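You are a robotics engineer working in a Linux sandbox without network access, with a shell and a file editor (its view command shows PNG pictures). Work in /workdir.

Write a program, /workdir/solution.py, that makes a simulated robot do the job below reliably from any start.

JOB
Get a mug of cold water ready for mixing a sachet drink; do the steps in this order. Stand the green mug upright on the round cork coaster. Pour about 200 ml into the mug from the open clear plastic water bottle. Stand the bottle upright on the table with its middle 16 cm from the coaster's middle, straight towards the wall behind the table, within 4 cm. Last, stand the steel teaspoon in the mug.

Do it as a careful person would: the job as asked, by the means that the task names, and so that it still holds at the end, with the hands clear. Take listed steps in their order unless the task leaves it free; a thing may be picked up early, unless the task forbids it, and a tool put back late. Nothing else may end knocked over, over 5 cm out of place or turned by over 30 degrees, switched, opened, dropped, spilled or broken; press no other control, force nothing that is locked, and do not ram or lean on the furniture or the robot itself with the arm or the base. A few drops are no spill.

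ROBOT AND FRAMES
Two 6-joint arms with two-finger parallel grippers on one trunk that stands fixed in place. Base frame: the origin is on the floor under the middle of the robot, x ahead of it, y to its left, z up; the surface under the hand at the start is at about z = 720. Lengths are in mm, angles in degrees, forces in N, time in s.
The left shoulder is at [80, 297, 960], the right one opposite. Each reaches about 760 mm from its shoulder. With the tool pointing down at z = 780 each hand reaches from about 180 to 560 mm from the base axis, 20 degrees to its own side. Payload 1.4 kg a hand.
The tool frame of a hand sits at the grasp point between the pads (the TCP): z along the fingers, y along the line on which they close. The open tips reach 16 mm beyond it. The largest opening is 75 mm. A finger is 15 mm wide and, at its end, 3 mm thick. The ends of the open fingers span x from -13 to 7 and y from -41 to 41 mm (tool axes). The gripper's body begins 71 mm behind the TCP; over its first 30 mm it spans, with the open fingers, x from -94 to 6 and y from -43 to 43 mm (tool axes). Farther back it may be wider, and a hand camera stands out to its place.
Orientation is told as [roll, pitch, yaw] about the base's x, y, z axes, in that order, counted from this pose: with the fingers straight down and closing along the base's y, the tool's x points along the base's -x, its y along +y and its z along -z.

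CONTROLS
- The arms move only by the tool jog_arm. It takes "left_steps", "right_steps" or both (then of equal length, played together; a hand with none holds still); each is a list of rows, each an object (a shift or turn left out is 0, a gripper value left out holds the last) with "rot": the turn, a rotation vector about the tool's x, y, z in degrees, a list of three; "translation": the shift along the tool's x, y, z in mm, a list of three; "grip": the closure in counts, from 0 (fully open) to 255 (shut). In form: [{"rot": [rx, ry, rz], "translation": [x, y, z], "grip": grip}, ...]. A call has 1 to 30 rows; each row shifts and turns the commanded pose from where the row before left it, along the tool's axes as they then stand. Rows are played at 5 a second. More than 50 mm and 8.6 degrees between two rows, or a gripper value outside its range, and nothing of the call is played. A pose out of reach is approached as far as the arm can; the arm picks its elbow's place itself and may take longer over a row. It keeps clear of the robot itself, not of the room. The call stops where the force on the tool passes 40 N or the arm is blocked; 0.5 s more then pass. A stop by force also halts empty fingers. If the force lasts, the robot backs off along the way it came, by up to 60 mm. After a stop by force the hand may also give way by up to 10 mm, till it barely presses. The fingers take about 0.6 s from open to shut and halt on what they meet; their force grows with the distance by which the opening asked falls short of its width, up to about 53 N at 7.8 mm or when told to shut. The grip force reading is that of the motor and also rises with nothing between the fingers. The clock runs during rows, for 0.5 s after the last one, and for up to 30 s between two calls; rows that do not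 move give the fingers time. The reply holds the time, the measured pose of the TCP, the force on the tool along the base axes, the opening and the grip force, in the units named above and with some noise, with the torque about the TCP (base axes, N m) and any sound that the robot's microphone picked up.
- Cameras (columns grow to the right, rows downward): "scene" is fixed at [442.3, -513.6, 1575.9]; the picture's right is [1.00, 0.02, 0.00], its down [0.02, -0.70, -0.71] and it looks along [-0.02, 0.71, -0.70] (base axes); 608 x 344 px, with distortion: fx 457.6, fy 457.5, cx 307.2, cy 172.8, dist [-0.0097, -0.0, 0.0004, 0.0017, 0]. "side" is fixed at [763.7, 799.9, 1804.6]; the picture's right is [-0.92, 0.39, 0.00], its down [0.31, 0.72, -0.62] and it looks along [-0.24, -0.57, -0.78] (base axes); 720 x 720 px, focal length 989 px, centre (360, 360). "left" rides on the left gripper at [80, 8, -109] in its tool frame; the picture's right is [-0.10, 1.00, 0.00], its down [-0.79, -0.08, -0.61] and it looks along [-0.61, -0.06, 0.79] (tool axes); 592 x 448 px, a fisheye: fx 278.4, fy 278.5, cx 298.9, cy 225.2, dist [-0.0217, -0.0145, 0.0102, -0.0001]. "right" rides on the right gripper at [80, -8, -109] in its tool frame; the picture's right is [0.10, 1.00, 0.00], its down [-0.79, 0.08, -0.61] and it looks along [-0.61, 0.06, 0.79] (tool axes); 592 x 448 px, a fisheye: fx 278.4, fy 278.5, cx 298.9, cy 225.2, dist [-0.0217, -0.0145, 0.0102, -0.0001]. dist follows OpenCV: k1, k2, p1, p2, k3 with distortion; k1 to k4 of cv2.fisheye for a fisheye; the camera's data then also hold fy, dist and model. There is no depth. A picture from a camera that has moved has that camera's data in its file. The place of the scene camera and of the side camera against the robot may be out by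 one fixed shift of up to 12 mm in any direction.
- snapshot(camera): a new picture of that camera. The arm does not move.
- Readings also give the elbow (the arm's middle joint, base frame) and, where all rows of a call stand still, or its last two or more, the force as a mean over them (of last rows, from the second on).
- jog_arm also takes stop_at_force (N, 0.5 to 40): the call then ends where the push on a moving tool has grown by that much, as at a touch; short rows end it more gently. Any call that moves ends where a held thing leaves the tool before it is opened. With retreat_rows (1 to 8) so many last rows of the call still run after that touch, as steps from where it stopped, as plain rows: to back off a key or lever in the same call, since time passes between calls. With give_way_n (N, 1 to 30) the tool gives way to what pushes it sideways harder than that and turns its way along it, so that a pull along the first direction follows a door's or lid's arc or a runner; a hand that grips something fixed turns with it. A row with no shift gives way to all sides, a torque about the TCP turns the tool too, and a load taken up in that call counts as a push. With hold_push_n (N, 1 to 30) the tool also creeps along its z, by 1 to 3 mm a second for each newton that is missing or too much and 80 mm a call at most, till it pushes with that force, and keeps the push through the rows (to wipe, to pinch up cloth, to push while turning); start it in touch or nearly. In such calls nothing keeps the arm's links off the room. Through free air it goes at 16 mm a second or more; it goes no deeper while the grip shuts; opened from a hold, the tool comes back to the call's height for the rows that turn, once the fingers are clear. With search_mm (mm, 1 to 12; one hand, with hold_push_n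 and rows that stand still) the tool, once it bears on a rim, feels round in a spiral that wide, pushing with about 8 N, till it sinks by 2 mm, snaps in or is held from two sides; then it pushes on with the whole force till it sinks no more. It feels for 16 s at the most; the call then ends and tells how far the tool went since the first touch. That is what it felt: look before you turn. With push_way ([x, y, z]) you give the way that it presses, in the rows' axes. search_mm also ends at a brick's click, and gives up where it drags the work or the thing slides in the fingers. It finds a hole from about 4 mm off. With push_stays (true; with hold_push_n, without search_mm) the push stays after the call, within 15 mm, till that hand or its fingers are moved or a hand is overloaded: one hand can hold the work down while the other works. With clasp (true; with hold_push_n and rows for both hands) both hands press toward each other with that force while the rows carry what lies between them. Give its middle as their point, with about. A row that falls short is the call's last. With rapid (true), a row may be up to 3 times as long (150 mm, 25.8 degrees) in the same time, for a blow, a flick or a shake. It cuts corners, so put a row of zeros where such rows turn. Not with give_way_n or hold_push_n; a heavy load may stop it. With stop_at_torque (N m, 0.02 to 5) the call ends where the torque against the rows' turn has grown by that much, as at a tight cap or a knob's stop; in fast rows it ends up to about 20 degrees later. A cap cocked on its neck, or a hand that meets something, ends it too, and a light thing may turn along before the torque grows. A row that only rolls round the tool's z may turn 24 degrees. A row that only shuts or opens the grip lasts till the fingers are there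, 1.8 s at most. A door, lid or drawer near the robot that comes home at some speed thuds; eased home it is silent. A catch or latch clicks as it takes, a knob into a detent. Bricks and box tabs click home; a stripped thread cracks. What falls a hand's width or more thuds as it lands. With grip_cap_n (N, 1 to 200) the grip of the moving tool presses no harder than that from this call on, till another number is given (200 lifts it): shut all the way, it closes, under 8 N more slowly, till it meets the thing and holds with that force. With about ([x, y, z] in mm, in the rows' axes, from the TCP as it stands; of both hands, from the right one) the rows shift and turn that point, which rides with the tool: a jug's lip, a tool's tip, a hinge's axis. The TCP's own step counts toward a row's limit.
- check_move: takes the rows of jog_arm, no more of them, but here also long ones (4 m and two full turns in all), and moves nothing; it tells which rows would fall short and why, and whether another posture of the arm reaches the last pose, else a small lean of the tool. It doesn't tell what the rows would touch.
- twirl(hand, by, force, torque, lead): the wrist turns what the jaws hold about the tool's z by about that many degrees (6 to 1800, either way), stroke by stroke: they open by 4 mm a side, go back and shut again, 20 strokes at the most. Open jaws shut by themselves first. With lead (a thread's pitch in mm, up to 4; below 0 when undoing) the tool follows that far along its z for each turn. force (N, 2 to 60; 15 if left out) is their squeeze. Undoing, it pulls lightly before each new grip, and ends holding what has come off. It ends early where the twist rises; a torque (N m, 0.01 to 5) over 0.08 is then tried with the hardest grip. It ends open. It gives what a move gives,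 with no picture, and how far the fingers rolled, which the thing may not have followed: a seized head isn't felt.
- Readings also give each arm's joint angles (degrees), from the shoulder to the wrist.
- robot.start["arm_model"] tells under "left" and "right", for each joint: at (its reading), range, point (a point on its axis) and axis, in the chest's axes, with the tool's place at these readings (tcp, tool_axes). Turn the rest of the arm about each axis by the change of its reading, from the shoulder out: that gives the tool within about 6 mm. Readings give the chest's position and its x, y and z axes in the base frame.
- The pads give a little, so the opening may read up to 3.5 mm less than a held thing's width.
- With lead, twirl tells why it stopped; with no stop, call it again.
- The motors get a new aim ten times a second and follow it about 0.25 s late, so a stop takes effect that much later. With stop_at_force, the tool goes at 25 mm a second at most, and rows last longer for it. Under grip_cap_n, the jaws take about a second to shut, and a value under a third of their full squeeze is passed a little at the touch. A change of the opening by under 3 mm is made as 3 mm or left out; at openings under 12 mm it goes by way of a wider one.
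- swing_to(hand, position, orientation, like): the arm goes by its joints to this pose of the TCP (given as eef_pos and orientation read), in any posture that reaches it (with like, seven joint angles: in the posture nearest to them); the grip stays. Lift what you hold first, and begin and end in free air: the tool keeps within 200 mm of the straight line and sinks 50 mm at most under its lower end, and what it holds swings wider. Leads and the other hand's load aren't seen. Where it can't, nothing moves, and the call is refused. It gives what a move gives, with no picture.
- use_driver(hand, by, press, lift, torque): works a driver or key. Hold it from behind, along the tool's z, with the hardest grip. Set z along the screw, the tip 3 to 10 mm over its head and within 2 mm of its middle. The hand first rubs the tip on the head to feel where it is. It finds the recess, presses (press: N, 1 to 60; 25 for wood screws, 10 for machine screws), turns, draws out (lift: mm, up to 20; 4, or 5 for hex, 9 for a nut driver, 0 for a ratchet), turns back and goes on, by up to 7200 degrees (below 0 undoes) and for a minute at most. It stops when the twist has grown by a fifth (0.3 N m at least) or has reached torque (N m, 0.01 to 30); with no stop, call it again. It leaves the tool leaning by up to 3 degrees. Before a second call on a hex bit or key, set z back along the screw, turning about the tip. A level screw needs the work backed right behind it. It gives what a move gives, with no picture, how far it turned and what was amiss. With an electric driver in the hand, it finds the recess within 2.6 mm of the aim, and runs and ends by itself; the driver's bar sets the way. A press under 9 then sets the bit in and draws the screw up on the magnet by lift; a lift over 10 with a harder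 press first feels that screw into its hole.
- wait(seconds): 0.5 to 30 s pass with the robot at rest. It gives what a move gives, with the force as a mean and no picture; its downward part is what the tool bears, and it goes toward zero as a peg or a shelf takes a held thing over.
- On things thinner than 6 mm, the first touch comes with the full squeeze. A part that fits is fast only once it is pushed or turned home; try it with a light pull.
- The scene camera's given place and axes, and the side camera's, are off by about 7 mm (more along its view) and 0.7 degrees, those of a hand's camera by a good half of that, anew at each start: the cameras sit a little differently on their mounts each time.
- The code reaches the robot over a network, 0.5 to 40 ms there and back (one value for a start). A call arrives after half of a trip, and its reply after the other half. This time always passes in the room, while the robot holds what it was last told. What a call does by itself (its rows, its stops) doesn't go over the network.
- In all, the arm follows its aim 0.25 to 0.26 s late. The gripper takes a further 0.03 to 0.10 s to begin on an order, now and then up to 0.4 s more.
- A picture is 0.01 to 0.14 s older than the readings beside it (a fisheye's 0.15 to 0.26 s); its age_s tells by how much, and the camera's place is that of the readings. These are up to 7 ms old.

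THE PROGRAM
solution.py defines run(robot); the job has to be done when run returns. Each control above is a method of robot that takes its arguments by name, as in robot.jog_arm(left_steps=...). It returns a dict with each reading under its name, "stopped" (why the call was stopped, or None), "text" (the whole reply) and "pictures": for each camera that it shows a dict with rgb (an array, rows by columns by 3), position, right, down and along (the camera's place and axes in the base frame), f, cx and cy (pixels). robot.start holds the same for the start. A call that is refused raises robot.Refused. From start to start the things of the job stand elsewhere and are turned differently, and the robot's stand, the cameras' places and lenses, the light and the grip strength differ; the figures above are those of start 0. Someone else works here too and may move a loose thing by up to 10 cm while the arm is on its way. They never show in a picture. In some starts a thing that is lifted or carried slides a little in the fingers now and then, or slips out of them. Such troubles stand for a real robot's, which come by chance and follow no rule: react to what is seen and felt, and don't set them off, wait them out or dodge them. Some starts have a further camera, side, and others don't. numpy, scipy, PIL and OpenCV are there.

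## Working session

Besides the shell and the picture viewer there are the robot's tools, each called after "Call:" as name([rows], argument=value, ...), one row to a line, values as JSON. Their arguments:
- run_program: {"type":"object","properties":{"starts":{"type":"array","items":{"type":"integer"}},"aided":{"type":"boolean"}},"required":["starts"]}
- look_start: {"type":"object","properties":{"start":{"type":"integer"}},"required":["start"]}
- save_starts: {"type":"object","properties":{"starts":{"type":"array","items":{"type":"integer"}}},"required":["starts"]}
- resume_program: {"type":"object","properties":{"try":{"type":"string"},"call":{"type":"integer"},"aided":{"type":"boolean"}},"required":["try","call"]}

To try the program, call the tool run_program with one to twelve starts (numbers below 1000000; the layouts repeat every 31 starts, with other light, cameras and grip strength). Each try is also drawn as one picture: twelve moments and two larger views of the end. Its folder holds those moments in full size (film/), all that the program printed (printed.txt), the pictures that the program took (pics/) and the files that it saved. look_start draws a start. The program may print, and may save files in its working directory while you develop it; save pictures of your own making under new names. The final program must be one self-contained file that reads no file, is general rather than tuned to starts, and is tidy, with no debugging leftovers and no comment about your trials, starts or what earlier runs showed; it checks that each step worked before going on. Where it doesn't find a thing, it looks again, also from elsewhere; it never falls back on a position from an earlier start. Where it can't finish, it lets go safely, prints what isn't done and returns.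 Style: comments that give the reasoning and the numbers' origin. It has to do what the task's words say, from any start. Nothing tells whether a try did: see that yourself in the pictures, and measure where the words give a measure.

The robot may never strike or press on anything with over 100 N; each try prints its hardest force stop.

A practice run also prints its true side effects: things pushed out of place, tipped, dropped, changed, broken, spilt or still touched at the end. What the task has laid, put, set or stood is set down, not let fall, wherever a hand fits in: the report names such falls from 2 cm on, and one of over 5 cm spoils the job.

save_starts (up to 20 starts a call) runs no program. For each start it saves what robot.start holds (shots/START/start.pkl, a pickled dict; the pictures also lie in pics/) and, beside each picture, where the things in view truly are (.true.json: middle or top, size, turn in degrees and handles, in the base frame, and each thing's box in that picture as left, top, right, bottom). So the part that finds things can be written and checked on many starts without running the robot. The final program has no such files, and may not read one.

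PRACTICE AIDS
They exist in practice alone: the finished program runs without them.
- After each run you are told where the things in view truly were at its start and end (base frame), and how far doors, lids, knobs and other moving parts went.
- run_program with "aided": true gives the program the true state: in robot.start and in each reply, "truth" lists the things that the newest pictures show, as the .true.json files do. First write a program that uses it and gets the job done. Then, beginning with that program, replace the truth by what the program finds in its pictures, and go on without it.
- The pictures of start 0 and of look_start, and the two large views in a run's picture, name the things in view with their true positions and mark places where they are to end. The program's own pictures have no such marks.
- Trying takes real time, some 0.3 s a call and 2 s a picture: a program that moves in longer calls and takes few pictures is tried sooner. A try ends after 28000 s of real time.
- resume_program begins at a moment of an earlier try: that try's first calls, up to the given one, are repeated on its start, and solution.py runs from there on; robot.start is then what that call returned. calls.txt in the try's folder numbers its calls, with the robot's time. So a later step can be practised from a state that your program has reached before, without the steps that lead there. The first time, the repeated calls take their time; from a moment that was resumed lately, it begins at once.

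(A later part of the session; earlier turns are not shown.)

```bash
cd /workdir/dev; cat parts/55_water* parts/60_plan*
```

```text
# --------------------------------------------------------------------------- water
# Water may look darker or brighter than the mug's white wall, but it is always bluer:
# log(B/R) steps up by 0.1 to 0.2 at the waterline, and by half that at most at a shadow.

WALL_HEIGHTS = np.arange(0, MUG_HEIGHT, 0.5)


def wall_blueness(view, place):
    """log(B/R) of the mug's far inner wall at each height; the median passes over the jet and the bottle's neck."""
    around = heading(bearing(place - view.eye) + np.arange(-75, 76, 2.5))
    rays = place + MUG_BORE * around + WALL_HEIGHTS[:, None, None] * UP - view.eye
    eye = view.eye - place - MUG_HEIGHT * UP
    entries = eye - rays * eye[2] / rays[..., 2:]  # where the rays pass the mouth
    blueness = view.sample(view.tints[..., 1] - view.tints[..., 0] + view.blind, view.eye + rays)
    seen = np.isfinite(blueness) & ((entries @ eye < 0) | (norm(entries) < MUG_BORE - 2.5))
    return np.array([np.median(row[shown]) if shown.sum() > 8 else np.nan for row, shown in zip(blueness, seen)])


def water_shown(blueness):
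    """The water under the strongest step in blueness; 0 if there is no such step."""
    ramp = np.sin(np.linspace(0, 2 * np.pi, 37))  # reaches 9 mm each way, for the cameras blur colours
    steps = np.nan_to_num(np.correlate(blueness, 2 * ramp / abs(ramp).sum(), "valid"))
    level = WALL_HEIGHTS[len(ramp) // 2 + steps.argmax()]
    print("   step", level, steps.max().round(3))  #DBG
    return np.pi * MUG_BORE ** 2 * (level - MUG_FLOOR) / 1000 if steps.max() > 0.055 else 0.0

# ------------------------------------------------------------------------ planning
# The arm is covered with balls (x, y, z, radius) and the room with upright cylinders
# (x, y, radius, top). The hand's sizes were measured on pictures of it.

FINGER = [(16, -8, 3), (0, -22, 6), (-25, -42, 14), (-40, -62, 21), (-52, -94, 26)]  # z, back edge, thickness
HAND_BODY = [(x, y, -72, 15) for x in (-79, -44, -9) for y in (-45, 0, 45)] + [
    (-44, 0, -110, 32), (-44, 0, -150, 32), (-44, 0, -190, 36), (10, 0, -119, 10), (35, 0, -119, 10),
    (60, 0, -119, 10), (88, 0, -116, 23)]  # palm, motor, camera stalk, camera
LINK_BALLS = {2: [(0, 0, 0, 50), (80, 0, 50, 45), (160, 0, 60, 42), (245, 0, 60, 45)],
              4: [(0, 0, 0, 42), (70, 0, 0, 46)]}  # by the joint's index
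SHELF = (-9810, 0, 10000, 895)  # the slab under the shoulders ends at x = 190
SAFE = 25.0                     # more room than this is worth nothing


def finger_points(width):
    return np.array([(x, side * (max(width, 1) / 2 + y), z) for z, back, thickness in FINGER
                     for x in np.linspace(back, 7, 2 + (7 - back) // 35) for y in (0, thickness) for side in (-1, 1)])


def cover(arm, q, width, held=()):
    """The balls that cover an arm in postures q, with those that it holds."""
    frames = chain(arm.side, q)
    tool_balls = np.vstack([np.pad(finger_points(width), ((0, 0), (0, 1))), HAND_BODY, np.reshape(held, (-1, 4))])
    groups = [(frames[i], np.array(balls, float)) for i, balls in LINK_BALLS.items()] + [(frames[-1], tool_balls)]
    return np.concatenate([carried(arm.base @ frame, balls) for frame, balls in groups], -2)


def solids_of(thing, pose=None):
    pose = thing.pose if pose is None else pose
    x, radius, height = thing.solids.T
    return np.column_stack([apply(pose, np.outer(x, [1, 0, 0]))[:, :2], radius, pose[2, 3] + height])


def slack(arm, q):
    """How many degrees the postures are from a joint's limit or a stretched elbow; below 0 if out of reach."""
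    readings = q - arm.offsets
    to_limit = np.minimum(readings - LIMITS[:, 0], LIMITS[:, 1] - readings).min(-1)
    return np.nan_to_num(np.minimum(to_limit - 3, q[..., 2] - ELBOW_STRAIGHT - 12), nan=-99)


def room(arm, q, solids, width, held=(), coming=(), least_slack=0.0):
    """The least distance of the arm and what it holds from the table, the solids and the other arm.

    `coming` holds the other arm's balls in postures that it is about to take.
    """
    result = np.full(q.shape[:-1], -99.0)
    usable = slack(arm, q) > least_slack
    balls = cover(arm, q[usable], width, held)
    gaps = balls[..., 2] - TABLE_Z
    for x, y, radius, top in [*solids, SHELF]:
        beside, above = np.hypot(balls[..., 0] - x, balls[..., 1] - y) - radius, balls[..., 2] - top
        outside = np.hypot(beside.clip(0), above.clip(0))
        gaps = np.minimum(gaps, np.where(outside > 0, outside, np.maximum(beside, above)))
    other = arm.other
    for others in (cover(other, other.joints, other.width, other.held_balls()), *coming):
        between = (cdist(balls[..., :3].reshape(-1, 3), others[:, :3]) - others[:, 3]).min(1).reshape(gaps.shape)
        gaps = np.minimum(gaps, between - 15)  # the arms' errors add up, hence 15 mm more
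    result[usable] = (gaps - balls[..., 3]).min(-1)
    return result


def in_sight(eyes, points, balls):
    """For each eye, the share of its points that none of the balls hides."""
    centres, radii = balls[:, :3], balls[:, 3]
    ways = (points - eyes[:, None])[:, :, None]
    offsets = centres - eyes[:, None, None]
    along = ((offsets * ways).sum(-1) / (ways * ways).sum(-1)).clip(0, 1)
    return (norm(offsets - along[..., None] * ways) > np.maximum(radii, 12)).all(-1).mean(-1)


def merit(arm, poses, solids, width, held=(), coming=()):
    """Rates ways of doing a thing, each a row of poses, by their worst; below 0 is no way."""
    q = arm.inverse(poses)
    space, free = room(arm, q, solids, width, held, coming).min(-1), slack(arm, q).min(-1)
    twist = norm(q[..., 4:] - [90, 0]).max(-1)  # a straight wrist is the best calibrated
    return np.where(space > 5, 10 + np.minimum(space, SAFE) + 0.7 * np.minimum(free, 15) - 0.04 * twist, -1e3)


def route(arm, goal, solids, upright):
    """Postures that lead clear of everything to the goal pose, or None.

    The plain way turns all joints evenly, or keeps what is held upright. It is lifted
    and bent aside as little as will do; a load is kept low, in case it should slip.
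    """
    start = arm.pose
    if upright:
        plain = straight(start, goal, count=24)
    else:
        plain = arm.forward(np.linspace(arm.inverse(start), arm.inverse(goal), 25)[1:])
    plain = np.concatenate([[start] * 8, plain, [goal] * 8])
    rise = np.r_[np.arange(8) / 7, np.ones(24), np.arange(8)[::-1] / 8]
    bow = np.r_[np.zeros(8), np.sin(np.linspace(0, np.pi, 25)[1:]).clip(0) ** 0.8, np.zeros(8)]
    x, y, z, lift = grid([0, -60, -130, -200, 60], [0, -70, 70, -150, 150], [0, 130], [0, 25, 70, 130, 220])
    costs = 0.05 * np.hypot(x, y) + (0.3 if upright else 0.05) * (z + lift)
    best_cost, best = np.inf, None
    for batch in np.array_split(np.argsort(costs), 25):
        if costs[batch[0]] > best_cost:
            break
        bows = shift(*np.multiply.outer([x[batch], y[batch], z[batch]], bow))
        q = arm.inverse(shift(z=np.outer(lift[batch], rise)) @ bows @ plain)
        space = room(arm, q, solids, arm.width, arm.held_balls(), least_slack=min(slack(arm, arm.joints) - 1, 0))
        # The way need have no more room than its ends; beyond that, a tight spot counts heavily.
        sound = ((space.min(1) > np.minimum(space[:, [0, -1]].min(1) - 1, 10)) & (space[:, 20:].min(1) > -5)
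                 & (abs(np.diff(q, axis=1)).max((1, 2)) < 25))
        total = np.where(sound, costs[batch] + 0.3 * ((1.5 * SAFE - space).clip(0) ** 2).mean(1), np.inf)
        if total.min() < best_cost:
            best_cost, best = total.min(), q[total.argmin()]
    return best
```

```bash
cd /workdir/dev; cat parts/70_hand*
```

```text
# ----------------------------------------------------------------------- handling

HEADINGS = np.arange(-180, 180, 7.5)
CARRY_HEIGHT = 22.0       # clears the spoon and a bottle's cap, and is no great fall
MOVED = 12.0              # the cameras agree better than this; a thing that is further off has been moved
SHOVE = 130               # someone may move a thing by 10 cm, so it is sought this far round
TOUR = SURVEY[[2, 7, 9]]  # these show the whole work area between them

# How the fingers take a thing: their opening before, their force, the widths that they
# read while they hold it, and how far the aim goes beneath the table to keep them down on it.
Jaws = collections.namedtuple("Jaws", "opening force narrowest widest press")


def pitched(degrees):
    """The tool pointing down, then tipped towards +x; its camera is underneath."""
    return turn("y", -degrees) @ DOWN


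def all_round(place):
    return shift(*place) @ turn("z", HEADINGS)


def stood(pose, level):
    """The pose put upright on a level."""
    return shift(*pose[:2, 3], level) @ turn("z", bearing(pose[:3, 0]))


class Workplace:
    """The arms and the things, and the moves that all steps are made of."""

    def __init__(self, robot):
        self.arms = left, right = Arm(robot, "left"), Arm(robot, "right")
        left.other, right.other = right, left
        self.things = [make_coaster(), make_mug(), make_bottle(), make_spoon()]
        self.coaster, self.mug, self.bottle, self.spoon = self.things
        self.overview = []  # the survey's views
        self.clutter = np.zeros((0, 4))
        self.complaints = []  # the setbacks since the last step that worked
        self.chance = np.random.default_rng(0)

    @property
    def repeats(self):
        """How often the last setback had happened before."""
        return sum(complaint == self.complaints[-1] for complaint in self.complaints[:-1])

    def best_first(self, scores):
        """The indices of the scores above 0, the best first; when a setback recurs, other ways get a chance."""
        order = np.argsort(-scores + self.chance.normal(0, min(3 * self.repeats, 8), len(scores)))
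        return order[scores[order] > 0]

    def in_turn(self):
        """The arms in the order in which they best get out of the way: empty before laden, high before low."""
        return sorted(self.arms, key=lambda arm: (arm.held is not None, -arm.pose[2, 3]))

    def standing(self, *but):
        """The things that are known to stand about, but for these."""
        but = [*but, *(arm.held for arm in self.arms)]
        return [thing for thing in self.things if thing.pose is not None and thing not in but]

    def solids(self, *but):
        return np.vstack([self.clutter] + [solids_of(thing) for thing in self.standing(*but)])

    def level_under(self, thing, place):
        return TABLE_Z + COASTER_HEIGHT * (thing is self.mug and norm((place - self.coaster.place)[:2]) < 50)

    # Looking

    def spot(self, thing, views, around, reach):
        """Looks for a thing round a place; tells whether it is there.

        A faint sight will do where a wide search ends just where the thing was.
        """
        steps = np.arange(-reach, reach + 1, 5)
        pose, clarity = thing.search(views, around[0] + steps, around[1] + steps, self.level_under(thing, around))
        print("  spot", thing.name, views[0].arm.name[0], len(views), pose[:3, 3] - around, round(bearing(pose[:3, 0])), round(clarity, 2))  #DBG
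        expected = reach > 100 and norm((pose[:3, 3] - around)[:2]) < MOVED
        if clarity < thing.clear / (2 if expected else 1):
            return False
        # A single picture may hide the mug's handle, or leave open whether it is in front or behind.
        if thing is self.mug and len(views) == 1 and norm(turn_vector(inv(thing.pose) @ pose)) > 25:
            pose = shift(*(pose[:3, 3] - thing.place)) @ thing.pose
        thing.pose = pose
        return True

    def shows(self, thing, view):
        """Whether a thing shows in a view, which gives its place more exactly; it must not have been moved."""
        was = thing.place
        seen = self.spot(thing, [view], was, SHOVE)
        require(norm((thing.place - was)[:2]) < MOVED, f"the {thing.name} has been moved")
        return seen

    def confirm(self, thing, view):
        require(self.shows(thing, view), f"the {thing.name} is not where it was")

    def find(self, thing, views):
        """Looks for a thing where it was, and failing that all over the table; tells whether it is found."""
        if thing.pose is not None and any(self.spot(thing, views, thing.place, reach) for reach in (15, SHOVE)):
            return True
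        guess, _ = thing.search(views, np.arange(200, 850, 7), np.arange(-550, 600, 7), TABLE_Z)
        return self.spot(thing, views, guess[:3, 3], 15)

    def tour(self):
        """Pictures of the table by the free hands; when a setback recurs, from every survey posture."""
        free = [arm for arm in self.in_turn() if not arm.held]
        for arm in free:
            self.park(arm)
        views = []
        for arm in free:
            postures = (SURVEY if self.repeats else TOUR) + arm.offsets
            for posture in postures[room(arm, postures, self.solids(), OPENING) > SAFE]:
                path = route(arm, arm.forward(posture), self.solids(), upright=False)
                if path is not None:
                    arm.move(path, 200)
                    views.append(arm.look())
            self.park(arm)
        require(views, "no camera gets a view of the table")
        return views

    def lookouts(self, arm, thing, rises, sights, coming):
        """Poses in which a hand looks at a thing from so many degrees above, and their scores.

        `coming` holds the other arm's balls in the postures that it is about to take. The hand
        keeps clear of them all, and at the first and the last has as much as it can of
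        `sights` (points on the thing, for an eye towards +x) in sight.
        """
        way, spin, distance, rise = grid(np.arange(-180, 180, 15), [0, -35, 35, -70, 70], [270, 330, 400, 480], rises)
        sides = shift(*thing.place) @ turn("z", way)
        # The fingers stand in the middle of the picture, so the thing is held 22 degrees beside them.
        hands = (sides @ shift(z=thing.solids[0, 2]) @ turn("y", 90 - rise) @ turn("z", spin + 180)
                 @ shift(z=distance) @ pitched(22 - CAMERA_PITCH) @ shift(*-arm.mount[:3, 3]))
        scores = merit(arm, hands[:, None], self.solids(), OPENING, coming=coming) - 0.05 * (distance - 270)
        hands, sides, scores = hands[scores > 0], sides[scores > 0], scores[scores > 0]
        things = [carried(other.pose, other.balls) for other in self.standing(thing)]
        for balls in (coming[0], coming[-1]):
            scores += 30 * in_sight((hands @ arm.mount)[:, :3, 3], apply(sides, sights), np.vstack([balls, *things]))
        return hands, scores

    def watch(self, thing, busy, poses, rises, sights):
        """Has the idle hand look at a thing that the busy one is about to take these poses at; gives that view."""
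        arm = busy.other
        coming = cover(busy, np.vstack([busy.joints, busy.inverse(poses)]), busy.width, busy.held_balls())
        hands, scores = self.lookouts(arm, thing, rises, sights, coming)
        sides = unit((hands @ arm.mount)[:, :2, 3] - thing.place[:2])
        for _ in range(3):
            order = self.best_first(scores)
            k = order[self.travel(arm, hands[order], within=None)]
            print("watch", round(bearing(sides[k])), (hands[k] @ arm.mount)[:3, 3] - thing.place, round(scores[k]))  #DBG
            view = arm.look()
            if self.shows(thing, view):
                return view
            scores[sides @ sides[k] > 0.75] = -1  # the next try is from another side
        raise Trouble(f"the {thing.name} is not to be seen")

    def follow_slide(self, arm):
        """Allows for what the held bottle has slid between the pads; tells whether its label could be followed."""
        likeness = arm.label.follow(arm.look())
        print("  hold", arm.label.slide, round(likeness, 2), arm.width)  #DBG
        if likeness > 0.55:  # the right fit gives 0.8 or more
            arm.in_hand = arm.label.in_hand(*arm.label.slide[:3])
        return likeness > 0.55

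    # Moving

    def travel(self, arm, goals, within=1.5):
        """Goes to the first of the goal poses that a way leads to; tells which that was."""
        for index, goal in enumerate(goals[:12]):
            path = route(arm, goal, self.solids(), upright=arm.held in (self.mug, self.bottle))
            if path is not None:
                arm.move(path, 120 if arm.held else 200, within)
                return index
        raise Trouble(f"no clear way for the {arm.name} hand")

    def park(self, arm):
        if abs(arm.joints - arm.offsets - PARK).max() > 6:
            self.travel(arm, [arm.forward(PARK + arm.offsets)], within=None)

    def withdraw(self, arm, goal, speed, solids):
        """Goes straight towards a pose, as far as the arm reaches and has room."""
        path = arm.line(goal)
        space = room(arm, path, solids, arm.width)
        usable = np.logical_and.accumulate(space > np.clip(space[0] - 3, -50, 10))
        if usable.any():
            arm.move(path[usable], speed)

    def pick(self, thing, plan, jaws):
        """Takes a thing, unless a hand has it already, and tells which hand that is.

        plan() gives options (score, arm, poses), the poses leading from the grasp outwards.
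        The hand looks again at each of them, in case someone has moved the thing meanwhile.
        """
        for arm in self.arms:
            if arm.held is thing:
                return arm
        for arm in self.in_turn():
            if arm.held:
                self.put_back(arm)
            self.park(arm)
        scores, arms, ways = zip(*plan())
        order = self.best_first(np.array(scores))
        require(len(order), f"no way to take hold of the {thing.name}")
        arm = arms[order[0]]
        ways = [ways[k] for k in order if arms[k] is arm]
        grip, *stations = inv(thing.pose) @ ways[self.travel(arm, [way[-1] for way in ways])]
        print(thing.name, arm.name, round(scores[order[0]]), len(stations), arm.inverse(thing.pose @ grip).round(), grip[:3, 2])  #DBG
        arm.jaws, arm.retreat = jaws, inv(grip) @ stations[:2][-1]
        self.confirm(thing, arm.look())
        arm.grip(jaws.opening)
        for station in stations[::-1] + [shift(z=2 * jaws.press) @ grip]:
            arm.move(arm.line(thing.pose @ station), 60, within=1.0)
            if station is not stations[-1]:
                self.confirm(thing, arm.look())
        arm.move(arm.line(shift(z=-jaws.press) @ thing.pose @ grip), 20, within=None if jaws.press else 1.5)
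        print("  at grasp", (inv(thing.pose @ grip) @ arm.pose)[:3, 3], arm.read("contact_force"))  #DBG
        arm.grip(0, jaws.force)
        print("  closed", arm.width, arm.read("finger_force"))  #DBG
        require(arm.holds(), f"the fingers did not close on the {thing.name} as they should")
        print("  in grip", (inv(arm.pose) @ thing.pose @ grip)[:3, 3])  #DBG
        arm.held, arm.in_hand, arm.borne, arm.setbacks = thing, inv(grip), 0.0, 0
        arm.label = Label(arm.look(), arm.in_hand) if thing is self.bottle else None
        lift = arm.line(shift(z=CARRY_HEIGHT) @ arm.pose)
        arm.bear(1.0, lift[0] / 2 + arm.joints / 2)
        arm.move(lift, 40, within=2.0)
        return arm

    def carry(self, arm, place):
        """Brings the held thing over a place, turned as suits the arm; gives its pose to be."""
        if arm.label:
            self.follow_slide(arm)
        poses = all_round(place)
        tools = poses @ inv(arm.in_hand)
        above, solids = shift(z=CARRY_HEIGHT) @ tools, self.solids()
        scores = np.minimum(merit(arm, np.stack([tools, tools @ arm.retreat], 1), solids, arm.jaws.opening),
                            merit(arm, above[:, None], solids, arm.width, arm.held_balls()))
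        order = self.best_first(scores + 6 - 0.03 * norm(turn_vector(inv(arm.pose) @ tools)))
        return poses[order[self.travel(arm, above[order])]]

    def set_down(self, arm, pose):
        """Lowers the held thing from just above a pose, hands over its weight and lets go."""
        if arm.label:
            self.follow_slide(arm)
        tool = pose @ inv(arm.in_hand)
        arm.move(arm.line(shift(z=10) @ tool), 40, within=1.0)
        # The hand's height may be out by 5 mm, and the soft arm presses with only 0.6 N for each mm beyond.
        arm.move(arm.line(shift(z=-7) @ tool), 20)
        print("  down", (arm.pose @ arm.in_hand - pose)[:3, 3], arm.read("contact_force"))  #DBG
        arm.bear(0.0, arm.joints)
        print("  down", (arm.pose @ arm.in_hand - pose)[:3, 3], arm.read("contact_force"))  #DBG
        arm.held.pose = pose
        self.let_go(arm)

    def put_back(self, arm):
        pose = arm.held.pose
        self.travel(arm, [shift(z=CARRY_HEIGHT) @ pose @ inv(arm.in_hand)])
        self.set_down(arm, pose)

    def let_go(self, arm):
        """Opens the fingers and backs off the way they came."""
        arm.held, arm.trim = None, 0 * arm.trim
        arm.grip(arm.jaws.opening)
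        self.withdraw(arm, arm.pose @ arm.retreat, 60, [])
        arm.retreat = None
        arm.grip(OPENING)

    def sort_out(self):
        """After a setback: free hands rise above all that may have been moved; a load that keeps giving trouble goes back."""
        for arm in self.in_turn():
            if arm.held and not arm.holds():
                pose = arm.pose @ arm.in_hand
                arm.held.pose, arm.held = stood(pose, self.level_under(arm.held, pose[:3, 3])), None
            if arm.held:
                arm.setbacks += 1
                if arm.setbacks == 1:
                    continue
                self.park(arm.other)
                self.put_back(arm)
            if arm.retreat is not None:
                self.let_go(arm)
            if arm.pose[2, 3] < 1000:
                self.withdraw(arm, shift(z=1040 - arm.pose[2, 3]) @ arm.pose, 120, self.solids())
```

```bash
cd /workdir/dev; cat parts/80_job*
```

```text
# ------------------------------------------------------------------------- the job

ATTEMPTS = 12  # after so many setbacks the job is given up

# The mug is wider than the jaws open, so they pinch its wall. The more the hand is pitched,
# the longer the chord that a finger cuts in the mug, so the less deep it goes.
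MUG_JAWS = Jaws(48, 200, 1.5, 20, 0)
RIM_GRIPS = [(25, 15, -2), (38, 12, 0), (50, 9, 2), (62, 6, 4)]  # pitch, depth, lead that centres the chord

# The bottle is thin, so it gets half the full squeeze. It is taken as near its weight's
# middle as the camera under the hand and the palm behind its neck allow.
BOTTLE_JAWS = Jaws(OPENING, 25, 48, 70, 0)
BOTTLE_GRIP = shift(-4, 0, 80) @ pitched(67)
# The hand comes from the side, best from so far that a bottle moved by 10 cm is still clear
# of it. Where there is no room for that, it comes steeply down past the bottle's shoulder.
BOTTLE_APPROACHES = [(shift(-np.array(backs), 0, ups) @ BOTTLE_GRIP, bonus) for backs, ups, bonus in [
    ([0, 38, 75, 115, 155], [0, 0, 0, 15, 40], 6), ([0, 38, 75, 115], [0, 0, 0, 15], 3),
    ([0, 38, 75], [0, 0, 0], 0), ([0, 28, 55], [0, 25, 55], -3)]]
POURING_TILTS = np.array([0, 20, 40, 55, 72, 96, 84.0])  # to plan with; at the last, water flows
# From these angles above the mug, its far wall shows down to the first 60 ml.
WATER_WATCH = (50, 56), np.vstack([hoop(-MUG_BORE, z, 70, count=4) for z in (30, 57)])


def spoon_grip(along, flip, pitch, lean):
    """The tool in the spoon's frame, its tips on the table beside the handle; flip 180 has the camera over the bowl."""
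    low = 16 * np.cos(np.radians(pitch)) + 7.5 * np.sin(np.radians(abs(pitch)))  # the tips' lowest corner
    return shift(along) @ turn("x", lean) @ shift(z=low) @ turn("z", flip) @ pitched(pitch)


# Each grip comes with what it costs: leaning sideways lifts one fingertip off the thin handle.
# With the first kind the fingers clear the mug's rim by 9 mm or more. The second kind only
# has to move the spoon, so it takes the handle where that arches highest.
SPOON_JAWS = Jaws(30, 200, 1, 14, 4)
DIPPING_GRIPS = [(spoon_grip(-84, flip, pitch, lean), 0.8 * abs(lean))
                 for flip, pitch in [(180, -20), (180, -10), (180, 0), (0, 34), (0, 28)] for lean in (0, -8, 8)]
SHIFTING_GRIPS = [(spoon_grip(-52, flip, pitch, lean), 0.8 * abs(lean))
                  for flip in (0, 180) for pitch in (-20, 0, 18, 34) for lean in (0, -12, 12, -24, 24)]


class Job(Workplace):
    """The four steps, and the checks that they hold."""

    def __init__(self, robot):
        super().__init__(robot)
        self.water = 0.0  # in the mug, as last seen
        self.spoon_in_mug = False

    def mug_goal(self):
        return self.coaster.place + COASTER_HEIGHT * UP

    def bottle_goal(self):
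        return self.coaster.place + [BOTTLE_OFFSET, 0, 0]

    def off(self, thing, goal):
        return norm((thing.place - goal)[:2]) if thing in self.standing() else np.inf

    def undone(self):
        """The steps that are not done, as last seen. The limits leave room for the cameras' 5 mm or 10 ml."""
        known = self.coaster.pose is not None
        steps = {self.place_mug: known and self.off(self.mug, self.mug_goal()) < 14,
                 self.pour_water: self.water > WATER - 18,
                 self.stand_bottle: known and self.off(self.bottle, self.bottle_goal()) < 28,
                 self.stand_spoon: self.spoon_in_mug}
        return [step for step, done in steps.items() if not done]

    def look_round(self):
        """Finds all the things that are not in a hand."""
        if self.overview:
            views = self.tour()
        else:
            views = survey(self.arms)
            for arm in self.arms:
                learn_wood(arm, views)
            self.overview = views
        self.spoon_in_mug = False
        for thing in self.things:
            if all(arm.held is not thing for arm in self.arms) and not self.find(thing, views):
                self.spoon_in_mug = thing is self.spoon and self.water > 0 and handle_shows(views, self.mug)
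                require(self.spoon_in_mug, f"the {thing.name} is not to be seen")
                self.spoon.pose = None
        if not len(self.clutter):
            self.clutter = find_clutter(self.overview, self.solids())

    def work(self):
        """Does what is still to do, in order, and looks over the table after each step that frees the hands."""
        self.look_round()
        while self.undone():
            step = self.undone()[0]
            step()
            if not any(arm.held for arm in self.arms):
                self.look_round()
            require(step not in self.undone(), f"'{step.__name__.replace('_', ' ')}' has not worked out")
            self.complaints.clear()

    # The mug

    def plan_mug(self):
        body = solids_of(self.mug)
        body[0, 3] -= 60  # one finger goes inside
        others, lifts = self.solids(self.mug), shift(z=np.array([0.0, 50.0]))
        turns = abs((HEADINGS[:, None] - HEADINGS + 180) % 360 - 180)
        for arm, (pitch, depth, lead), side in itertools.product(self.arms, RIM_GRIPS, (-1, 1)):
            grip = shift(lead, (MUG_BORE + 2) * side, MUG_HEIGHT - depth) @ pitched(pitch)
            picks, puts = (lifts @ (all_round(place) @ grip)[:, None] for place in (self.mug.place, self.mug_goal()))
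            then = (merit(arm, puts, others, MUG_JAWS.opening) - 0.04 * turns).max(1)
            scores = np.minimum(merit(arm, picks, np.vstack([others, body]), MUG_JAWS.opening), then) - 0.1 * pitch + 10
            scores -= 8 * (heading(HEADINGS) @ self.mug.pose[:3, 0] < -0.6)  # the handle would block the camera's view
            yield from ((score, arm, poses) for score, poses in zip(scores, picks))

    def place_mug(self):
        arm = self.pick(self.mug, self.plan_mug, MUG_JAWS)
        pose = self.carry(arm, self.mug_goal())
        self.watch(self.coaster, arm, pose @ inv(arm.in_hand) @ [arm.retreat, np.eye(4)], (30, 40, 50), hoop(50, 6, count=4))
        self.set_down(arm, shift(*(self.mug_goal() - pose[:3, 3])) @ pose)

    # The bottle

    def pouring(self, way, spin, tilt):
        """The bottle's pose as it is tilted towards the heading `way`, turned by `spin` about its axis.

        From 45 degrees on, long before water comes, its lip (13 mm off the axis) is 12 mm short
        of the mug's middle. It comes down to 22 mm over the rim, with its foot clear of the table.
        """
        cos, sin = np.cos(np.radians(tilt)), np.sin(np.radians(tilt))
        back = 12 + 1.6 * np.maximum(45 - tilt, 0)
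        up = np.maximum(MUG_HEIGHT + 22 + 0.7 * np.maximum(85 - tilt, 0), BOTTLE_HEIGHT * cos + 19 * sin + CARRY_HEIGHT)
        return (shift(*self.mug.place) @ turn("z", way) @ shift(-back, 0, up)
                @ turn("y", tilt) @ shift(-13, 0, -BOTTLE_HEIGHT) @ turn("z", spin))

    def pouring_merits(self, arm, poses, grip):
        return merit(arm, poses @ grip, self.solids(self.bottle), BOTTLE_WIDTH, carried(inv(grip), self.bottle.balls))

    def plan_pour(self, arm, grip):
        """Headings and spins to pour with, and their scores, which take in how well the other hand can watch.

        With more spin the palm comes too near the mug; with less, the weight turns the bottle between the pads.
        """
        ways, spins = grid(np.arange(-180, 180, 15), [-45, -30, 30, 45])
        poses = self.pouring(ways[:, None], spins[:, None], POURING_TILTS)
        scores = self.pouring_merits(arm, poses, grip) + 0.1 * (abs(spins) - 45)
        for k in np.flatnonzero(scores > 0):
            coming = cover(arm, arm.inverse(poses[k] @ grip), BOTTLE_WIDTH, carried(inv(grip), self.bottle.balls))
            _, watching = self.lookouts(arm.other, self.mug, *WATER_WATCH, coming)
            scores[k] = min(scores[k], watching.max(initial=0) - 65)  # a free view scores about 100
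        return ways, spins, scores

    def plan_bottle(self):
        others = self.solids(self.bottle)
        for arm in self.arms:
            pouring = self.plan_pour(arm, BOTTLE_GRIP)[2].max() + 5 if self.pour_water in self.undone() else np.inf
            for stations, bonus in BOTTLE_APPROACHES:
                picks, puts = (all_round(place)[:, None] @ stations for place in (self.bottle.place, self.bottle_goal()))
                later = min(pouring, merit(arm, puts[:, :3], others, OPENING).max())
                scores = merit(arm, picks, others, OPENING)
                scores = np.minimum(scores, later) + 0.1 * scores + bonus
                yield from ((score, arm, poses) for score, poses in zip(scores, picks))

    def bottle_grip(self, arm):
        """Looks how the bottle sits in the hand; gives the tool's pose in its frame, with its x along the fingers."""
        require(self.follow_slide(arm), "the bottle's label is not to be made out")
        return turn("z", -bearing(inv(arm.in_hand)[:3, 2])) @ inv(arm.in_hand)

    def pour_water(self):
        """Tilts the bottle bit by bit while the other hand's camera reads the waterline in the mug."""
        arm = self.pick(self.bottle, self.plan_bottle, BOTTLE_JAWS)
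        grip = self.bottle_grip(arm)
        ways, spins, scores = self.plan_pour(arm, grip)
        starts = self.pouring(ways, spins, 0 * ways) @ grip
        order = self.best_first(scores + 8 - 0.02 * norm(turn_vector(inv(arm.pose) @ starts))
                                - 0.01 * norm(starts[:, :3, 3] - arm.pose[:3, 3]))
        k = order[self.travel(arm, starts[order])]
        print("pour", ways[k], spins[k], round(scores[k]))  #DBG
        tilted = functools.partial(self.pouring, ways[k], spins[k])
        view = self.watch(self.mug, arm, tilted(POURING_TILTS) @ grip, *WATER_WATCH)
        dry = 0 if self.water else np.nan_to_num(wall_blueness(view, self.mug.place))
        full = self.bottle.mass + self.water / 1000

        def tip(start, end, speed, within=None):
            tilts = np.linspace(start, end, 2 + int(abs(end - start) / 2))[1:]
            arm.move(arm.inverse(tilted(tilts) @ grip), speed, within)
            return end

        def read_water():
            view = arm.other.look()
            self.confirm(self.mug, view)
            water = water_shown(wall_blueness(view, self.mug.place) - dry)
            print(f"  tilt {tilt:.1f} {tilt_of(arm.pose @ arm.in_hand):.1f} water {water:.0f}")  #DBG
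            require(water > self.water - 40, "the waterline is not to be seen")
            self.water, self.bottle.mass = water, full - water / 1000

        tilt = 0.0
        try:
            read_water()
            while self.water < WATER - 6:
                # Even a brimful bottle gives less than 100 ml by 70 degrees, and a half-full one
                # 60 ml by 91. Each degree gives 20 to 24 ml, within 3 s. At 100 it is empty.
                require(tilt < (100 if self.water else 91), "the water does not come, or is not to be seen")
                if tilt < 65:
                    tilt = tip(tilt, 45 if tilt < 30 else 70, 100, within=1.5)
                else:
                    tilt = tip(tilt, tilt + np.clip((WATER - self.water) / 28, 0.5, 2.5), 20)
                slid = self.bottle_grip(arm)
                require(self.pouring_merits(arm, tilted(POURING_TILTS), slid) > 0, "the bottle has slid too far")
                tilt, grip = tilt + tilt_of(arm.pose @ inv(slid)) - tilt_of(arm.pose @ inv(grip)), slid
                arm.wait(2.0)
                read_water()
        finally:
            if arm.holds():
                tilt = tip(tilt, 0, 80)
        read_water()
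        print(f"{self.water:.0f} ml are in the mug")

    def stand_bottle(self):
        arm = self.pick(self.bottle, self.plan_bottle, BOTTLE_JAWS)
        self.park(arm.other)
        self.set_down(arm, self.carry(arm, self.bottle_goal()))

    # The spoon

    def dipping(self, heights):
        """The spoon's poses, bowl down and leaning 15 degrees, with its tip so high over the mug's floor.

        The tip enters the mug in the middle and ends 14 mm aside, so that the handle falls back on the rim.
        """
        heights = np.array(heights, float)
        return (all_round(self.mug.place)[:, None] @ shift(np.interp(heights, [0, 90], [14, 0]), 0, MUG_FLOOR + heights)
                @ turn("y", 90 - 15) @ shift(-22.5, 0, -10))

    def dipping_merits(self, arm, grip):
        body = solids_of(self.mug)
        body[0, 3] -= 25  # the fingertips go inside
        poses = self.dipping([4, 60, 115]) @ grip
        poses = np.concatenate([poses, poses[:, :1] @ shift(z=-50)], 1)
        return merit(arm, poses, np.vstack([self.solids(self.mug, self.spoon), body]), 22)

    def pinching_merits(self, arm, tools):
        """The fingertips are meant to touch the table, so the room is judged a little higher up."""
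        scores = merit(arm, shift(z=np.array([15.0, 60.0])) @ tools[..., None, :, :], self.solids(self.spoon), SPOON_JAWS.opening)
        return np.where(slack(arm, arm.inverse(tools)) > 0, scores, -1e3)

    def plan_spoon(self, grips=DIPPING_GRIPS):
        for arm, (grip, cost) in itertools.product(self.arms, grips):
            tool = self.spoon.pose @ grip
            score = self.pinching_merits(arm, tool[None])[0]
            if score > 0 and grips is DIPPING_GRIPS:
                score = min(score, self.dipping_merits(arm, grip).max() + 5)
            yield score - cost, arm, shift(z=np.array([0.0, 60.0])) @ tool

    def shift_spoon(self):
        """Lays the spoon on bare table nearby, turned so that it can be taken for dipping."""
        arm = self.pick(self.spoon, lambda: self.plan_spoon(SHIFTING_GRIPS), SPOON_JAWS)
        x, y, yaw = grid(np.arange(300, 600, 50), np.arange(-350, 450, 50), np.arange(-180, 180, 30))
        poses = shift(x, y, TABLE_Z) @ turn("z", yaw) @ shift(47)
        around = apply(poses, np.column_stack(grid(np.arange(-145, 60, 25), [-40, 0, 40], [0])))
        gaps = [norm(around[..., :2] - solid[:2]) - solid[2] for solid in self.solids()]
        poses = poses[(wood_share(self.overview, around) > 0.6).all(1) & (np.min(gaps, (0, 2)) > 0)]
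        again = [self.pinching_merits(taker, poses @ grip) for taker in self.arms for grip, cost in DIPPING_GRIPS
                 if not cost and self.dipping_merits(taker, grip).max() > 0]
        scores = np.minimum(self.pinching_merits(arm, poses @ inv(arm.in_hand)), np.max(again, 0, initial=-1e3))
        poses = poses[self.best_first(scores - 0.03 * norm(poses[:, :3, 3] - self.spoon.place))]
        self.set_down(arm, poses[self.travel(arm, shift(z=CARRY_HEIGHT) @ poses @ inv(arm.in_hand))])
        self.look_round()

    def stand_spoon(self):
        # A score under 22 means less than a centimetre of room, or a joint near its limit.
        if self.spoon in self.standing() and max(score for score, _, _ in self.plan_spoon()) < 22:
            self.shift_spoon()
        arm = self.pick(self.spoon, self.plan_spoon, SPOON_JAWS)
        grip = inv(arm.in_hand)
        above = self.dipping([115])[:, 0] @ grip
        order = self.best_first(self.dipping_merits(arm, grip) + 6 - 0.03 * norm(turn_vector(inv(arm.pose) @ above)))
        k = order[self.travel(arm, above[order])]
        self.watch(self.mug, arm, self.dipping([60, 4])[k] @ grip, (30, 40, 50), hoop(39, MUG_HEIGHT, count=4))
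        for height in (90, 4):
            arm.move(arm.line(self.dipping([height])[k, 0] @ grip), 40, within=1.5)
        print("  dipped", arm.read("contact_force"))  #DBG
        arm.jaws, arm.retreat, self.spoon.pose = SPOON_JAWS._replace(opening=22), shift(z=-50), None
        self.let_go(arm)
        self.withdraw(arm, shift(z=80) @ arm.pose, 100, self.solids())  # over the spoon's end

    def give_up(self):
        """Sets down what a hand still holds, where it came from or else right below, and clears the hands away."""
        for arm in self.in_turn():
            with contextlib.suppress(Trouble):
                if arm.held:
                    self.put_back(arm)
            with contextlib.suppress(Trouble):
                if arm.held:
                    pose = arm.pose @ arm.in_hand
                    self.set_down(arm, stood(pose, self.level_under(arm.held, pose[:3, 3])))
                if arm.retreat is not None:
                    self.let_go(arm)
                self.park(arm)


def run(robot):
    job = Job(robot)
    for _ in range(ATTEMPTS):
        try:
            if job.overview:
                job.sort_out()
            job.work()
            print(f"done: the mug is {job.off(job.mug, job.mug_goal()):.0f} mm off the coaster's middle, "
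                  f"the bottle {job.off(job.bottle, job.bottle_goal()):.0f} mm off its place")
            return
        except Trouble as trouble:
            print(f"setback: {trouble}")
            job.complaints.append(str(trouble))
    job.give_up()
    print("not done:", ", ".join(step.__name__.replace("_", " ") for step in job.undone()) or "the last check")
```

```bash
cd /workdir/dev; cat ed.py mk.sh build.py hooks.py all.sh; cat mock.py; cat lab.py; ls /workdir /workdir/runs 2>/dev/null | head -60
```

```text
def sub(f,a,b,n=1):
    import glob
    p=glob.glob('/workdir/dev/parts/'+f+'*')[0]; s=open(p).read(); assert s.count(a)>=1,(f,a); assert n==0 or s.count(a)==n,(f,a,s.count(a)); open(p,'w').write(s.replace(a,b))
def between(f,a,b,new):
    import glob
    p=glob.glob('/workdir/dev/parts/'+f+'*')[0]; s=open(p).read(); assert s.count(a)==1,(f,a,s.count(a)); i=s.index(a); j=s.index(b,i) if b else len(s); open(p,'w').write(s[:i]+new+s[j:])
#!/bin/bash
cd /workdir/dev; python build.py hooks.py; python -c "import ast;ast.parse(open('/workdir/solution.py').read())"
import glob,sys
def source(extra=None,debug=True):
    s=''.join(open(f).read() for f in sorted(glob.glob('/workdir/dev/parts/*.py')))
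    if not debug: s=''.join(l for l in s.splitlines(True) if not l.rstrip().endswith('#DBG'))
    if extra: s+='\n'+open(extra).read()
    return s.rstrip('\n')+'\n'
if __name__=='__main__':
    open('/workdir/solution.py','w').write(source(sys.argv[1]) if len(sys.argv)>1 else source(debug=False))
import pickle, time
class Rec:
    def __init__(s,robot): s.r=robot; s.log=[]; s.Refused=robot.Refused; s.start=robot.start
    def __getattr__(s,n):
        def f(**k):
            o=getattr(s.r,n)(**k); s.log.append((n,k,{a:b for a,b in o.items() if a!='pictures'})); return o
        return f
VIEWS=[]; TAG=['survey']; JOB=[]; CALLS=[]
_vi=View.__init__
def _vi2(s,arm,pic):
    _vi(s,arm,pic); VIEWS.append(dict(name=arm.name,joints=s.joints,pic=pic,tag=TAG[0],width=arm.width,truth=arm.robot.log[-1][2].get('truth'),clock=arm.reply['clock'],held=arm.held and arm.held.name,in_hand=arm.in_hand,things={t.name:t.pose for t in JOB[0].things},other=(arm.other.held and arm.other.held.name,arm.other.pose@arm.other.in_hand)))
View.__init__=_vi2
np.set_printoptions(precision=1,suppress=True,linewidth=200)
_ac=Arm.call
def _ac2(s,rows,**k):
    try: _ac(s,rows,**k)
    finally: CALLS.append(dict(name=s.name,aim=inverse(s.side,s.aim),read=s.read('joint angles')[JOINTS],motion=s.motion.copy(),tau=torques(s.side,s.joints,s.load),trim=s.trim.copy(),n=len(rows),tag=TAG[0],held=s.held and s.held.name,pose=s.pose,in_hand=s.in_hand,force=s.read('contact_force'),stopped=s.reply['stopped'],clock=s.reply['clock'],width=s.width))
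Arm.call=_ac2
_ji=Job.__init__
def _ji2(s,r): _ji(s,r); JOB.append(s)
Job.__init__=_ji2
LOG=open('log.txt','w'); _print=print
def print(*a):
    _print(f'[{len(VIEWS)-1}]',*a,file=LOG,flush=True)
    if str(a[0]).startswith(('setback','done','not done','calib')) or 'ml are' in str(a[0]): _print(*a)
def tagged(name):
    f=getattr(Job,name)
    @functools.wraps(f)
    def g(s,*a):
        TAG[0]=name if s.overview else 'survey'; print('==',name,round(max(a.reply['clock'] for a in s.arms)),round(time.process_time())); return f(s,*a)
    setattr(Job,name,g)
for n in ('look_round','place_mug','pour_water','stand_bottle','stand_spoon','shift_spoon','sort_out'): tagged(n)
_run=run
def run(robot):
    robot=Rec(robot)
    try: _run(robot)
    finally:
        job=JOB[0]; print('end',round(time.process_time()))
        pickle.dump(dict(start=robot.start,views=VIEWS,calls=CALLS,arms={a.name:dict(offsets=a.offsets,mount=a.mount,base=a.base,field=getattr(a,'field',None)) for a in job.arms},log=robot.log,things={t.name:t.pose for t in job.things}),open('rec.pkl','wb'))
#!/bin/bash
export OMP_NUM_THREADS=1 OPENBLAS_NUM_THREADS=1
for t in "$@"; do echo "== $t"; python mock.py "range(31)" "$t" 2>&1; done
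"""Kinematic stand-in for the robot: tests logic and planning only."""
import sys,types,time,warnings,numpy as np,build,traceback
from common import load
from v8 import truepose
warnings.simplefilter('error',RuntimeWarning)
def trial(k,trouble=None,seed=0,verbose=False,hooks=False):
    S=types.ModuleType('S'); out=[]
    S.__dict__['print']=(lambda *a,**kw:(out.append(' '.join(map(str,a))),print(*a) if verbose else 0))
    exec(compile(build.source('hooks.py' if hooks else None),'solution_src','exec'),S.__dict__)
    np.set_printoptions(precision=1,suppress=True)
    for n in('BENDING','LOAD_BENDING','PLAY','FRICTION','SOFTNESS'): getattr(S,n)[:]=0
    rng=np.random.default_rng(seed+k); d,T=load(k); shift,turn,inv,norm=S.shift,S.turn,S.inv,S.norm
    P={n:truepose(T,n) for n in('coaster','mug','bottle','spoon')}; W=dict(water=0,bottle=rng.uniform(330,430),clock=0,pics=0,fired=False,phase='')
    TH=dict(mug=S.make_mug(),coaster=S.make_coaster(),bottle=S.make_bottle(),spoon=S.make_spoon())
    lid=np.array(T['lid']['centre'][:2]) if 'lid' in T else np.array(T['kettle base']['centre'][:2])+[-180,230] if 'kettle base' in T else np.array([550,-200.]); kb=lid+[180,-230]
    clutter=dict(lid=(*lid,16,733),base=(*kb,94,745),kettle=(*(kb+[100,182]),83,937),saucer=(*(kb+[28,607]),75,790))
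    seen=np.array([(*lid,23,750),(*kb,108,785),(*(kb+[105,172]),92,975),(*(kb+[25,607]),80,810),(*(kb+[10,735]),43,755)],float)
    S.find_clutter=lambda *a:seen
    worst={}
    def water_left(tilt):
        z=np.arange(3.5,213); r=np.interp(z,[137,190],[31.5,11.5]); l=(((213-z)/np.tan(np.radians(max(tilt,1)))-11.5)/r).clip(-1,1)
        return (r**2*(np.arccos(-l)+l*np.sqrt(1-l**2))).sum()/1000
    class A:
        def __init__(s,n): s.name=n; s.side=1 if n=='left' else -1; s.q=np.array(d[n+'_joint angles'])[S.JOINTS]; s.aim=S.forward(s.side,s.q); s.w=75.; s.held=None; s.base=np.eye(4)
    class R:
        class Refused(Exception): pass
        def __init__(s): s.a={n:A(n) for n in('left','right')}; s.start=s.read(); s.start['pictures']=d['pictures']
        def read(s,stopped=None,text=''):
            o=dict(stopped=stopped,clock=W['clock'],text=text)
            for n,a in s.a.items():
                p=S.forward(a.side,a.q)
                with warnings.catch_warnings():
                    warnings.simplefilter('ignore'); e=S.Rotation.from_matrix((p@S.DOWN)[:3,:3]).as_euler('xyz',degrees=True)
                o.update({n+'_eef_pos':p[:3,3],n+'_orientation':e,n+'_joint angles':np.insert(a.q,2,0),n+'_grip_width':a.w,n+'_contact_force':[0,0,0],n+'_finger_force':0})
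            return o
        def wait(s,seconds): W['clock']+=seconds; return s.read()
        def snapshot(s,camera): W['pics']+=1; return dict(pictures={camera:d['pictures'][camera]})
        def jog_arm(s,left_steps=None,right_steps=None,grip_cap_n=None):
            a=s.a['left' if left_steps else 'right']; b=s.a['right' if left_steps else 'left']; rows=left_steps or right_steps; assert 1<=len(rows)<=30; W['clock']+=0.5+len(rows)/5
            for r in rows:
                if 'grip' in r:
                    w=75*(1-r['grip']/255); p=S.forward(a.side,a.q)
                    if w<1:
                        a.w=0
                        for n,pt,tol,wd in(('mug',(0,0,85),45,7),('bottle',(0,0,S.BOTTLE_GRIP[2,3]),15,57),('spoon',(-68,0,10),28,6)):
                            if norm(S.apply(P[n],[pt])[0]-p[:3,3])<tol: a.held=n; a.rel=inv(p)@P[n]; a.w=wd; a.rows=0
                    else:
                        a.w=w
                        if a.held and not(a.held=='spoon' and S.tilt_of(P['spoon'])>45): settle(a.held)
                        a.held=None
                    continue
                assert norm(np.array(r['translation']))<=50 and norm(np.array(r['rot']))<=8.6
                a.aim=a.aim@S.make_pose(r['translation'],S.Rotation.from_rotvec(r['rot'],degrees=True)); q=S.inverse(a.side,a.aim)
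                assert np.isfinite(q).all(); a.q=q.clip(*S.LIMITS.T); p=S.forward(a.side,a.q)
                if abs(q-a.q).max()>1: a.aim=p; return s.read(None,'out of reach')
                if a.held:
                    P[a.held]=p@a.rel; a.rows+=1
                    if trouble==('slip',a.held) and not W['fired'] and a.rows>rng.integers(6,25):
                        W['fired']=True; settle(a.held); a.held=None; a.w=0; a.aim=p; return s.read('left the tool')
                    if trouble==('slide',a.held) and not W['fired'] and a.rows>rng.integers(6,60): W['fired']=True; a.rel=shift(5,0,0)@turn('y',-9)@a.rel
                    if a.held=='bottle':
                        flow=max(0,W['bottle']-water_left(S.tilt_of(P['bottle']))); W['bottle']-=flow; W['water']+=flow
                        if flow: worst['lip']=min(worst.get('lip',99),35-norm((S.apply(P['bottle'],[(0,0,213)])[0]-P['mug'][:3,3])[:2]))
                if trouble and trouble[0]=='move' and not W['fired'] and p[2,3]<980 and norm(p[:3,3]-P[trouble[1]][:3,3]-[0,0,80])<230 and W['phase']==trouble[2]:
                    n=trouble[1]
                    for _ in range(200):
                        new=shift(*(rng.uniform(40,100)*S.heading(rng.uniform(0,360))))@P[n]; ms=S.solids_of(TH[n],new)
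                        os=[x for m in P if m!=n and m!=a.held for x in S.solids_of(TH[m],P[m])]+list(clutter.values())
                        if new[0,3]>290 and min(norm(np.subtract(x[:2],y[:2]))-x[2]-y[2] for x in ms for y in os)>20: P[n]=new; W['fired']=True; break
                held=S.carried(a.rel,TH[a.held].balls) if a.held else ()
                c=S.cover(a,a.q,a.w,held); c,rad=c[:,:3],c[:,3]
                sol={n:S.solids_of(TH[n],P[n]) for n in P if n not in(a.held,b.held) and n!=W['phase'] and not(W['phase']=='spoon' and n=='mug') and not(n=='coaster' and W['phase']=='mug') and S.tilt_of(P[n])<45}
                sol.update({n:[x] for n,x in clutter.items()})
                for n,xs in sol.items():
                    for x,y,rr,top in xs:
                        g=(np.hypot((np.hypot(c[:,0]-x,c[:,1]-y)-rr).clip(0),(c[:,2]-top).clip(0))-rad).min(); key=W['phase']+':'+n; worst[key]=min(worst.get(key,999),g)
                c2=S.cover(b,b.q,b.w,S.carried(b.rel,TH[b.held].balls) if b.held else ()); c2,r2=c2[:,:3],c2[:,3]; worst['arms']=min(worst.get('arms',999),(S.cdist(c,c2)-r2-rad[:,None]).min())
            return s.read()
    def settle(n): P[n]=S.stood(P[n],720+6*(n=='mug' and norm((P[n]-P['coaster'])[:2,3])<50))
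    def search(th,views,xs,ys,level):
        p=P[th.name]; seen=any(norm(v.pixels(p[:3,3]+th.middle)-v.centre)<270 and 0<v.pixels(p[:3,3]+th.middle)[1]<448 for v in views)
        ok=seen and S.tilt_of(p)<45 and xs[0]-8<p[0,3]<xs[-1]+8 and ys[0]-8<p[1,3]<ys[-1]+8
        return (S.stood(p,level) if th.fixed else shift(*p[:2,3],level)) if ok else shift(xs[0],ys[0],level),0.7*ok
    S.Thing.search=search; S.calibrate=lambda a,v:0; S.learn_wood=lambda a,v:0
    S.wall_blueness=lambda v,p:np.zeros(3); S.water_shown=lambda b:W['water']*(W['water']>20)
    P0=dict(P)
    def bare(views,pts):
        os=[x for m in P0 for x in S.solids_of(TH[m],P0[m])]+list(clutter.values())
        return (np.min([norm(pts[...,:2]-x[:2])-x[2] for x in os],0)>0)&(pts[...,0]>kb[0]-455)&((pts[...,1]<kb[1]+850)|(pts[...,0]>kb[0]-170))
    S.wood_share=bare
    def slide(job,arm):
        arm.look(); a=robot.a[arm.name]
        if a.held:
            rel=a.rel if arm.held.fixed else a.rel@turn('z',S.bearing((inv(a.rel)@arm.in_hand)[:3,0]))
            if norm(S.turn_vector(inv(rel)@arm.in_hand))>3: arm.in_hand=rel
        return True
    S.Workplace.follow_slide=slide
    S.handle_shows=lambda *a:norm((P['spoon']-P['mug'])[:2,3])<35
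    S.Label=lambda *a:1
    for n,ph in(('place_mug','mug'),('pour_water','bottle'),('stand_bottle','bottle'),('stand_spoon','spoon')):
        def wrap(f,ph):
            @S.functools.wraps(f)
            def g(s): W['phase']=ph; return f(s)
            return g
        setattr(S.Job,n,wrap(getattr(S.Job,n),ph))
    robot=R(); t=time.process_time()
    try: S.run(robot)
    except Exception: traceback.print_exc()
    res=(round(norm((P['mug']-P['coaster'])[:2,3])),round(W['water']),round(norm((P['bottle']-P['coaster'])[:2,3]-[160,0])),round(norm((P['spoon']-P['mug'])[:2,3])))
    good=res[0]<15 and 180<res[1]<225 and res[2]<30 and res[3]<35
    print(k,'ok ' if good else 'BAD',res,'t',round(W['clock']),'pics',W['pics'],'cpu',round(time.process_time()-t),'fired'*W['fired'],{a:round(b) for a,b in worst.items() if b<(22 if a=='arms' else 10)},[o[9:60] for o in out if o.startswith('setback')][:4],flush=True)
if __name__=='__main__':
    for k in eval(sys.argv[1]): trial(k,eval(sys.argv[2]) if len(sys.argv)>2 else None,verbose='-v' in sys.argv,hooks='-h' in sys.argv)
import pickle,glob,json,numpy as np,cv2,types,sys
import build
S=types.ModuleType('S'); exec(compile(build.source(),'solution_src','exec'),S.__dict__)
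globals().update({k:v for k,v in S.__dict__.items() if not k.startswith('__')})
np.set_printoptions(precision=2,suppress=True,linewidth=200)
class FA: pass
def rec(path):
    D=pickle.load(open(f'/workdir/runs/{path}/rec.pkl','rb')); arms={}
    for n,a in D['arms'].items():
        o=S.Arm.__new__(S.Arm); o.base=np.eye(4); o.held=None; o.__dict__.update(a); o.name=n; o.side=1 if n=='left' else -1; arms[n]=o
    V=[]
    for v in D['views']:
        a=arms[v['name']]; a.bent_joints=lambda v=v:v['joints']; a.reply={a.name+'_grip_width':v['width']}; w=S.View(a,v['pic']); w.tag=v['tag']; w.truth=tr(v['truth']); w.clock=v['clock']; w.extra=v; V.append(w)
    for a in arms.values(): S.learn_wood(a,[v for v in V if v.tag=='survey'])
    return D,arms,V
def tr(l):
    T={}
    for t in l or []: T.setdefault(t['name']+('_top' if 'top' in t else ''),t)
    return T
def mont(ims,cols,name='o.png'):
    ims=list(ims); h=max(i.shape[0] for i in ims); w=max(i.shape[1] for i in ims)
    ims=[np.pad(i if i.ndim==3 else np.dstack([i]*3),((0,h-i.shape[0]),(0,w-i.shape[1]),(0,0))) for i in ims]
    while len(ims)%cols: ims.append(np.zeros_like(ims[0]))
    cv2.imwrite('/workdir/dev/'+name,np.vstack([np.hstack(ims[i:i+cols]) for i in range(0,len(ims),cols)])[:,:,::-1])
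def line(im,uv,col=(255,0,0),closed=False): cv2.polylines(im,[np.int32(np.asarray(uv)*16)],closed,col,1,cv2.LINE_AA,4)
def label(im,t): cv2.putText(im,str(t),(4,16),0,0.5,(255,0,0),1,cv2.LINE_AA); return im
def circ(c,r,n=48): return np.asarray(c,float)+r*heading(np.linspace(0,360,n))
/workdir:
dev
pics
runs
shots
solution.py
start0

/workdir/runs:
003_start0
004_start1
004_start10
004_start3
005_start1
005_start10
005_start3
005_start4
006_start1
007_start3
008_start1
008_start10
008_start17
008_start4
009_start1
010_start1
011_start3
012_start3
013_start0
013_start3
014_start0
014_start3
015_start0
015_start1
015_start2
015_start5
016_start0
016_start1
016_start2
016_start5
017_start0
017_start12
017_start13
017_start16
017_start5
017_start7
018_start16
019_start16
020_start16
021_start16
022_start7
023_start5
```

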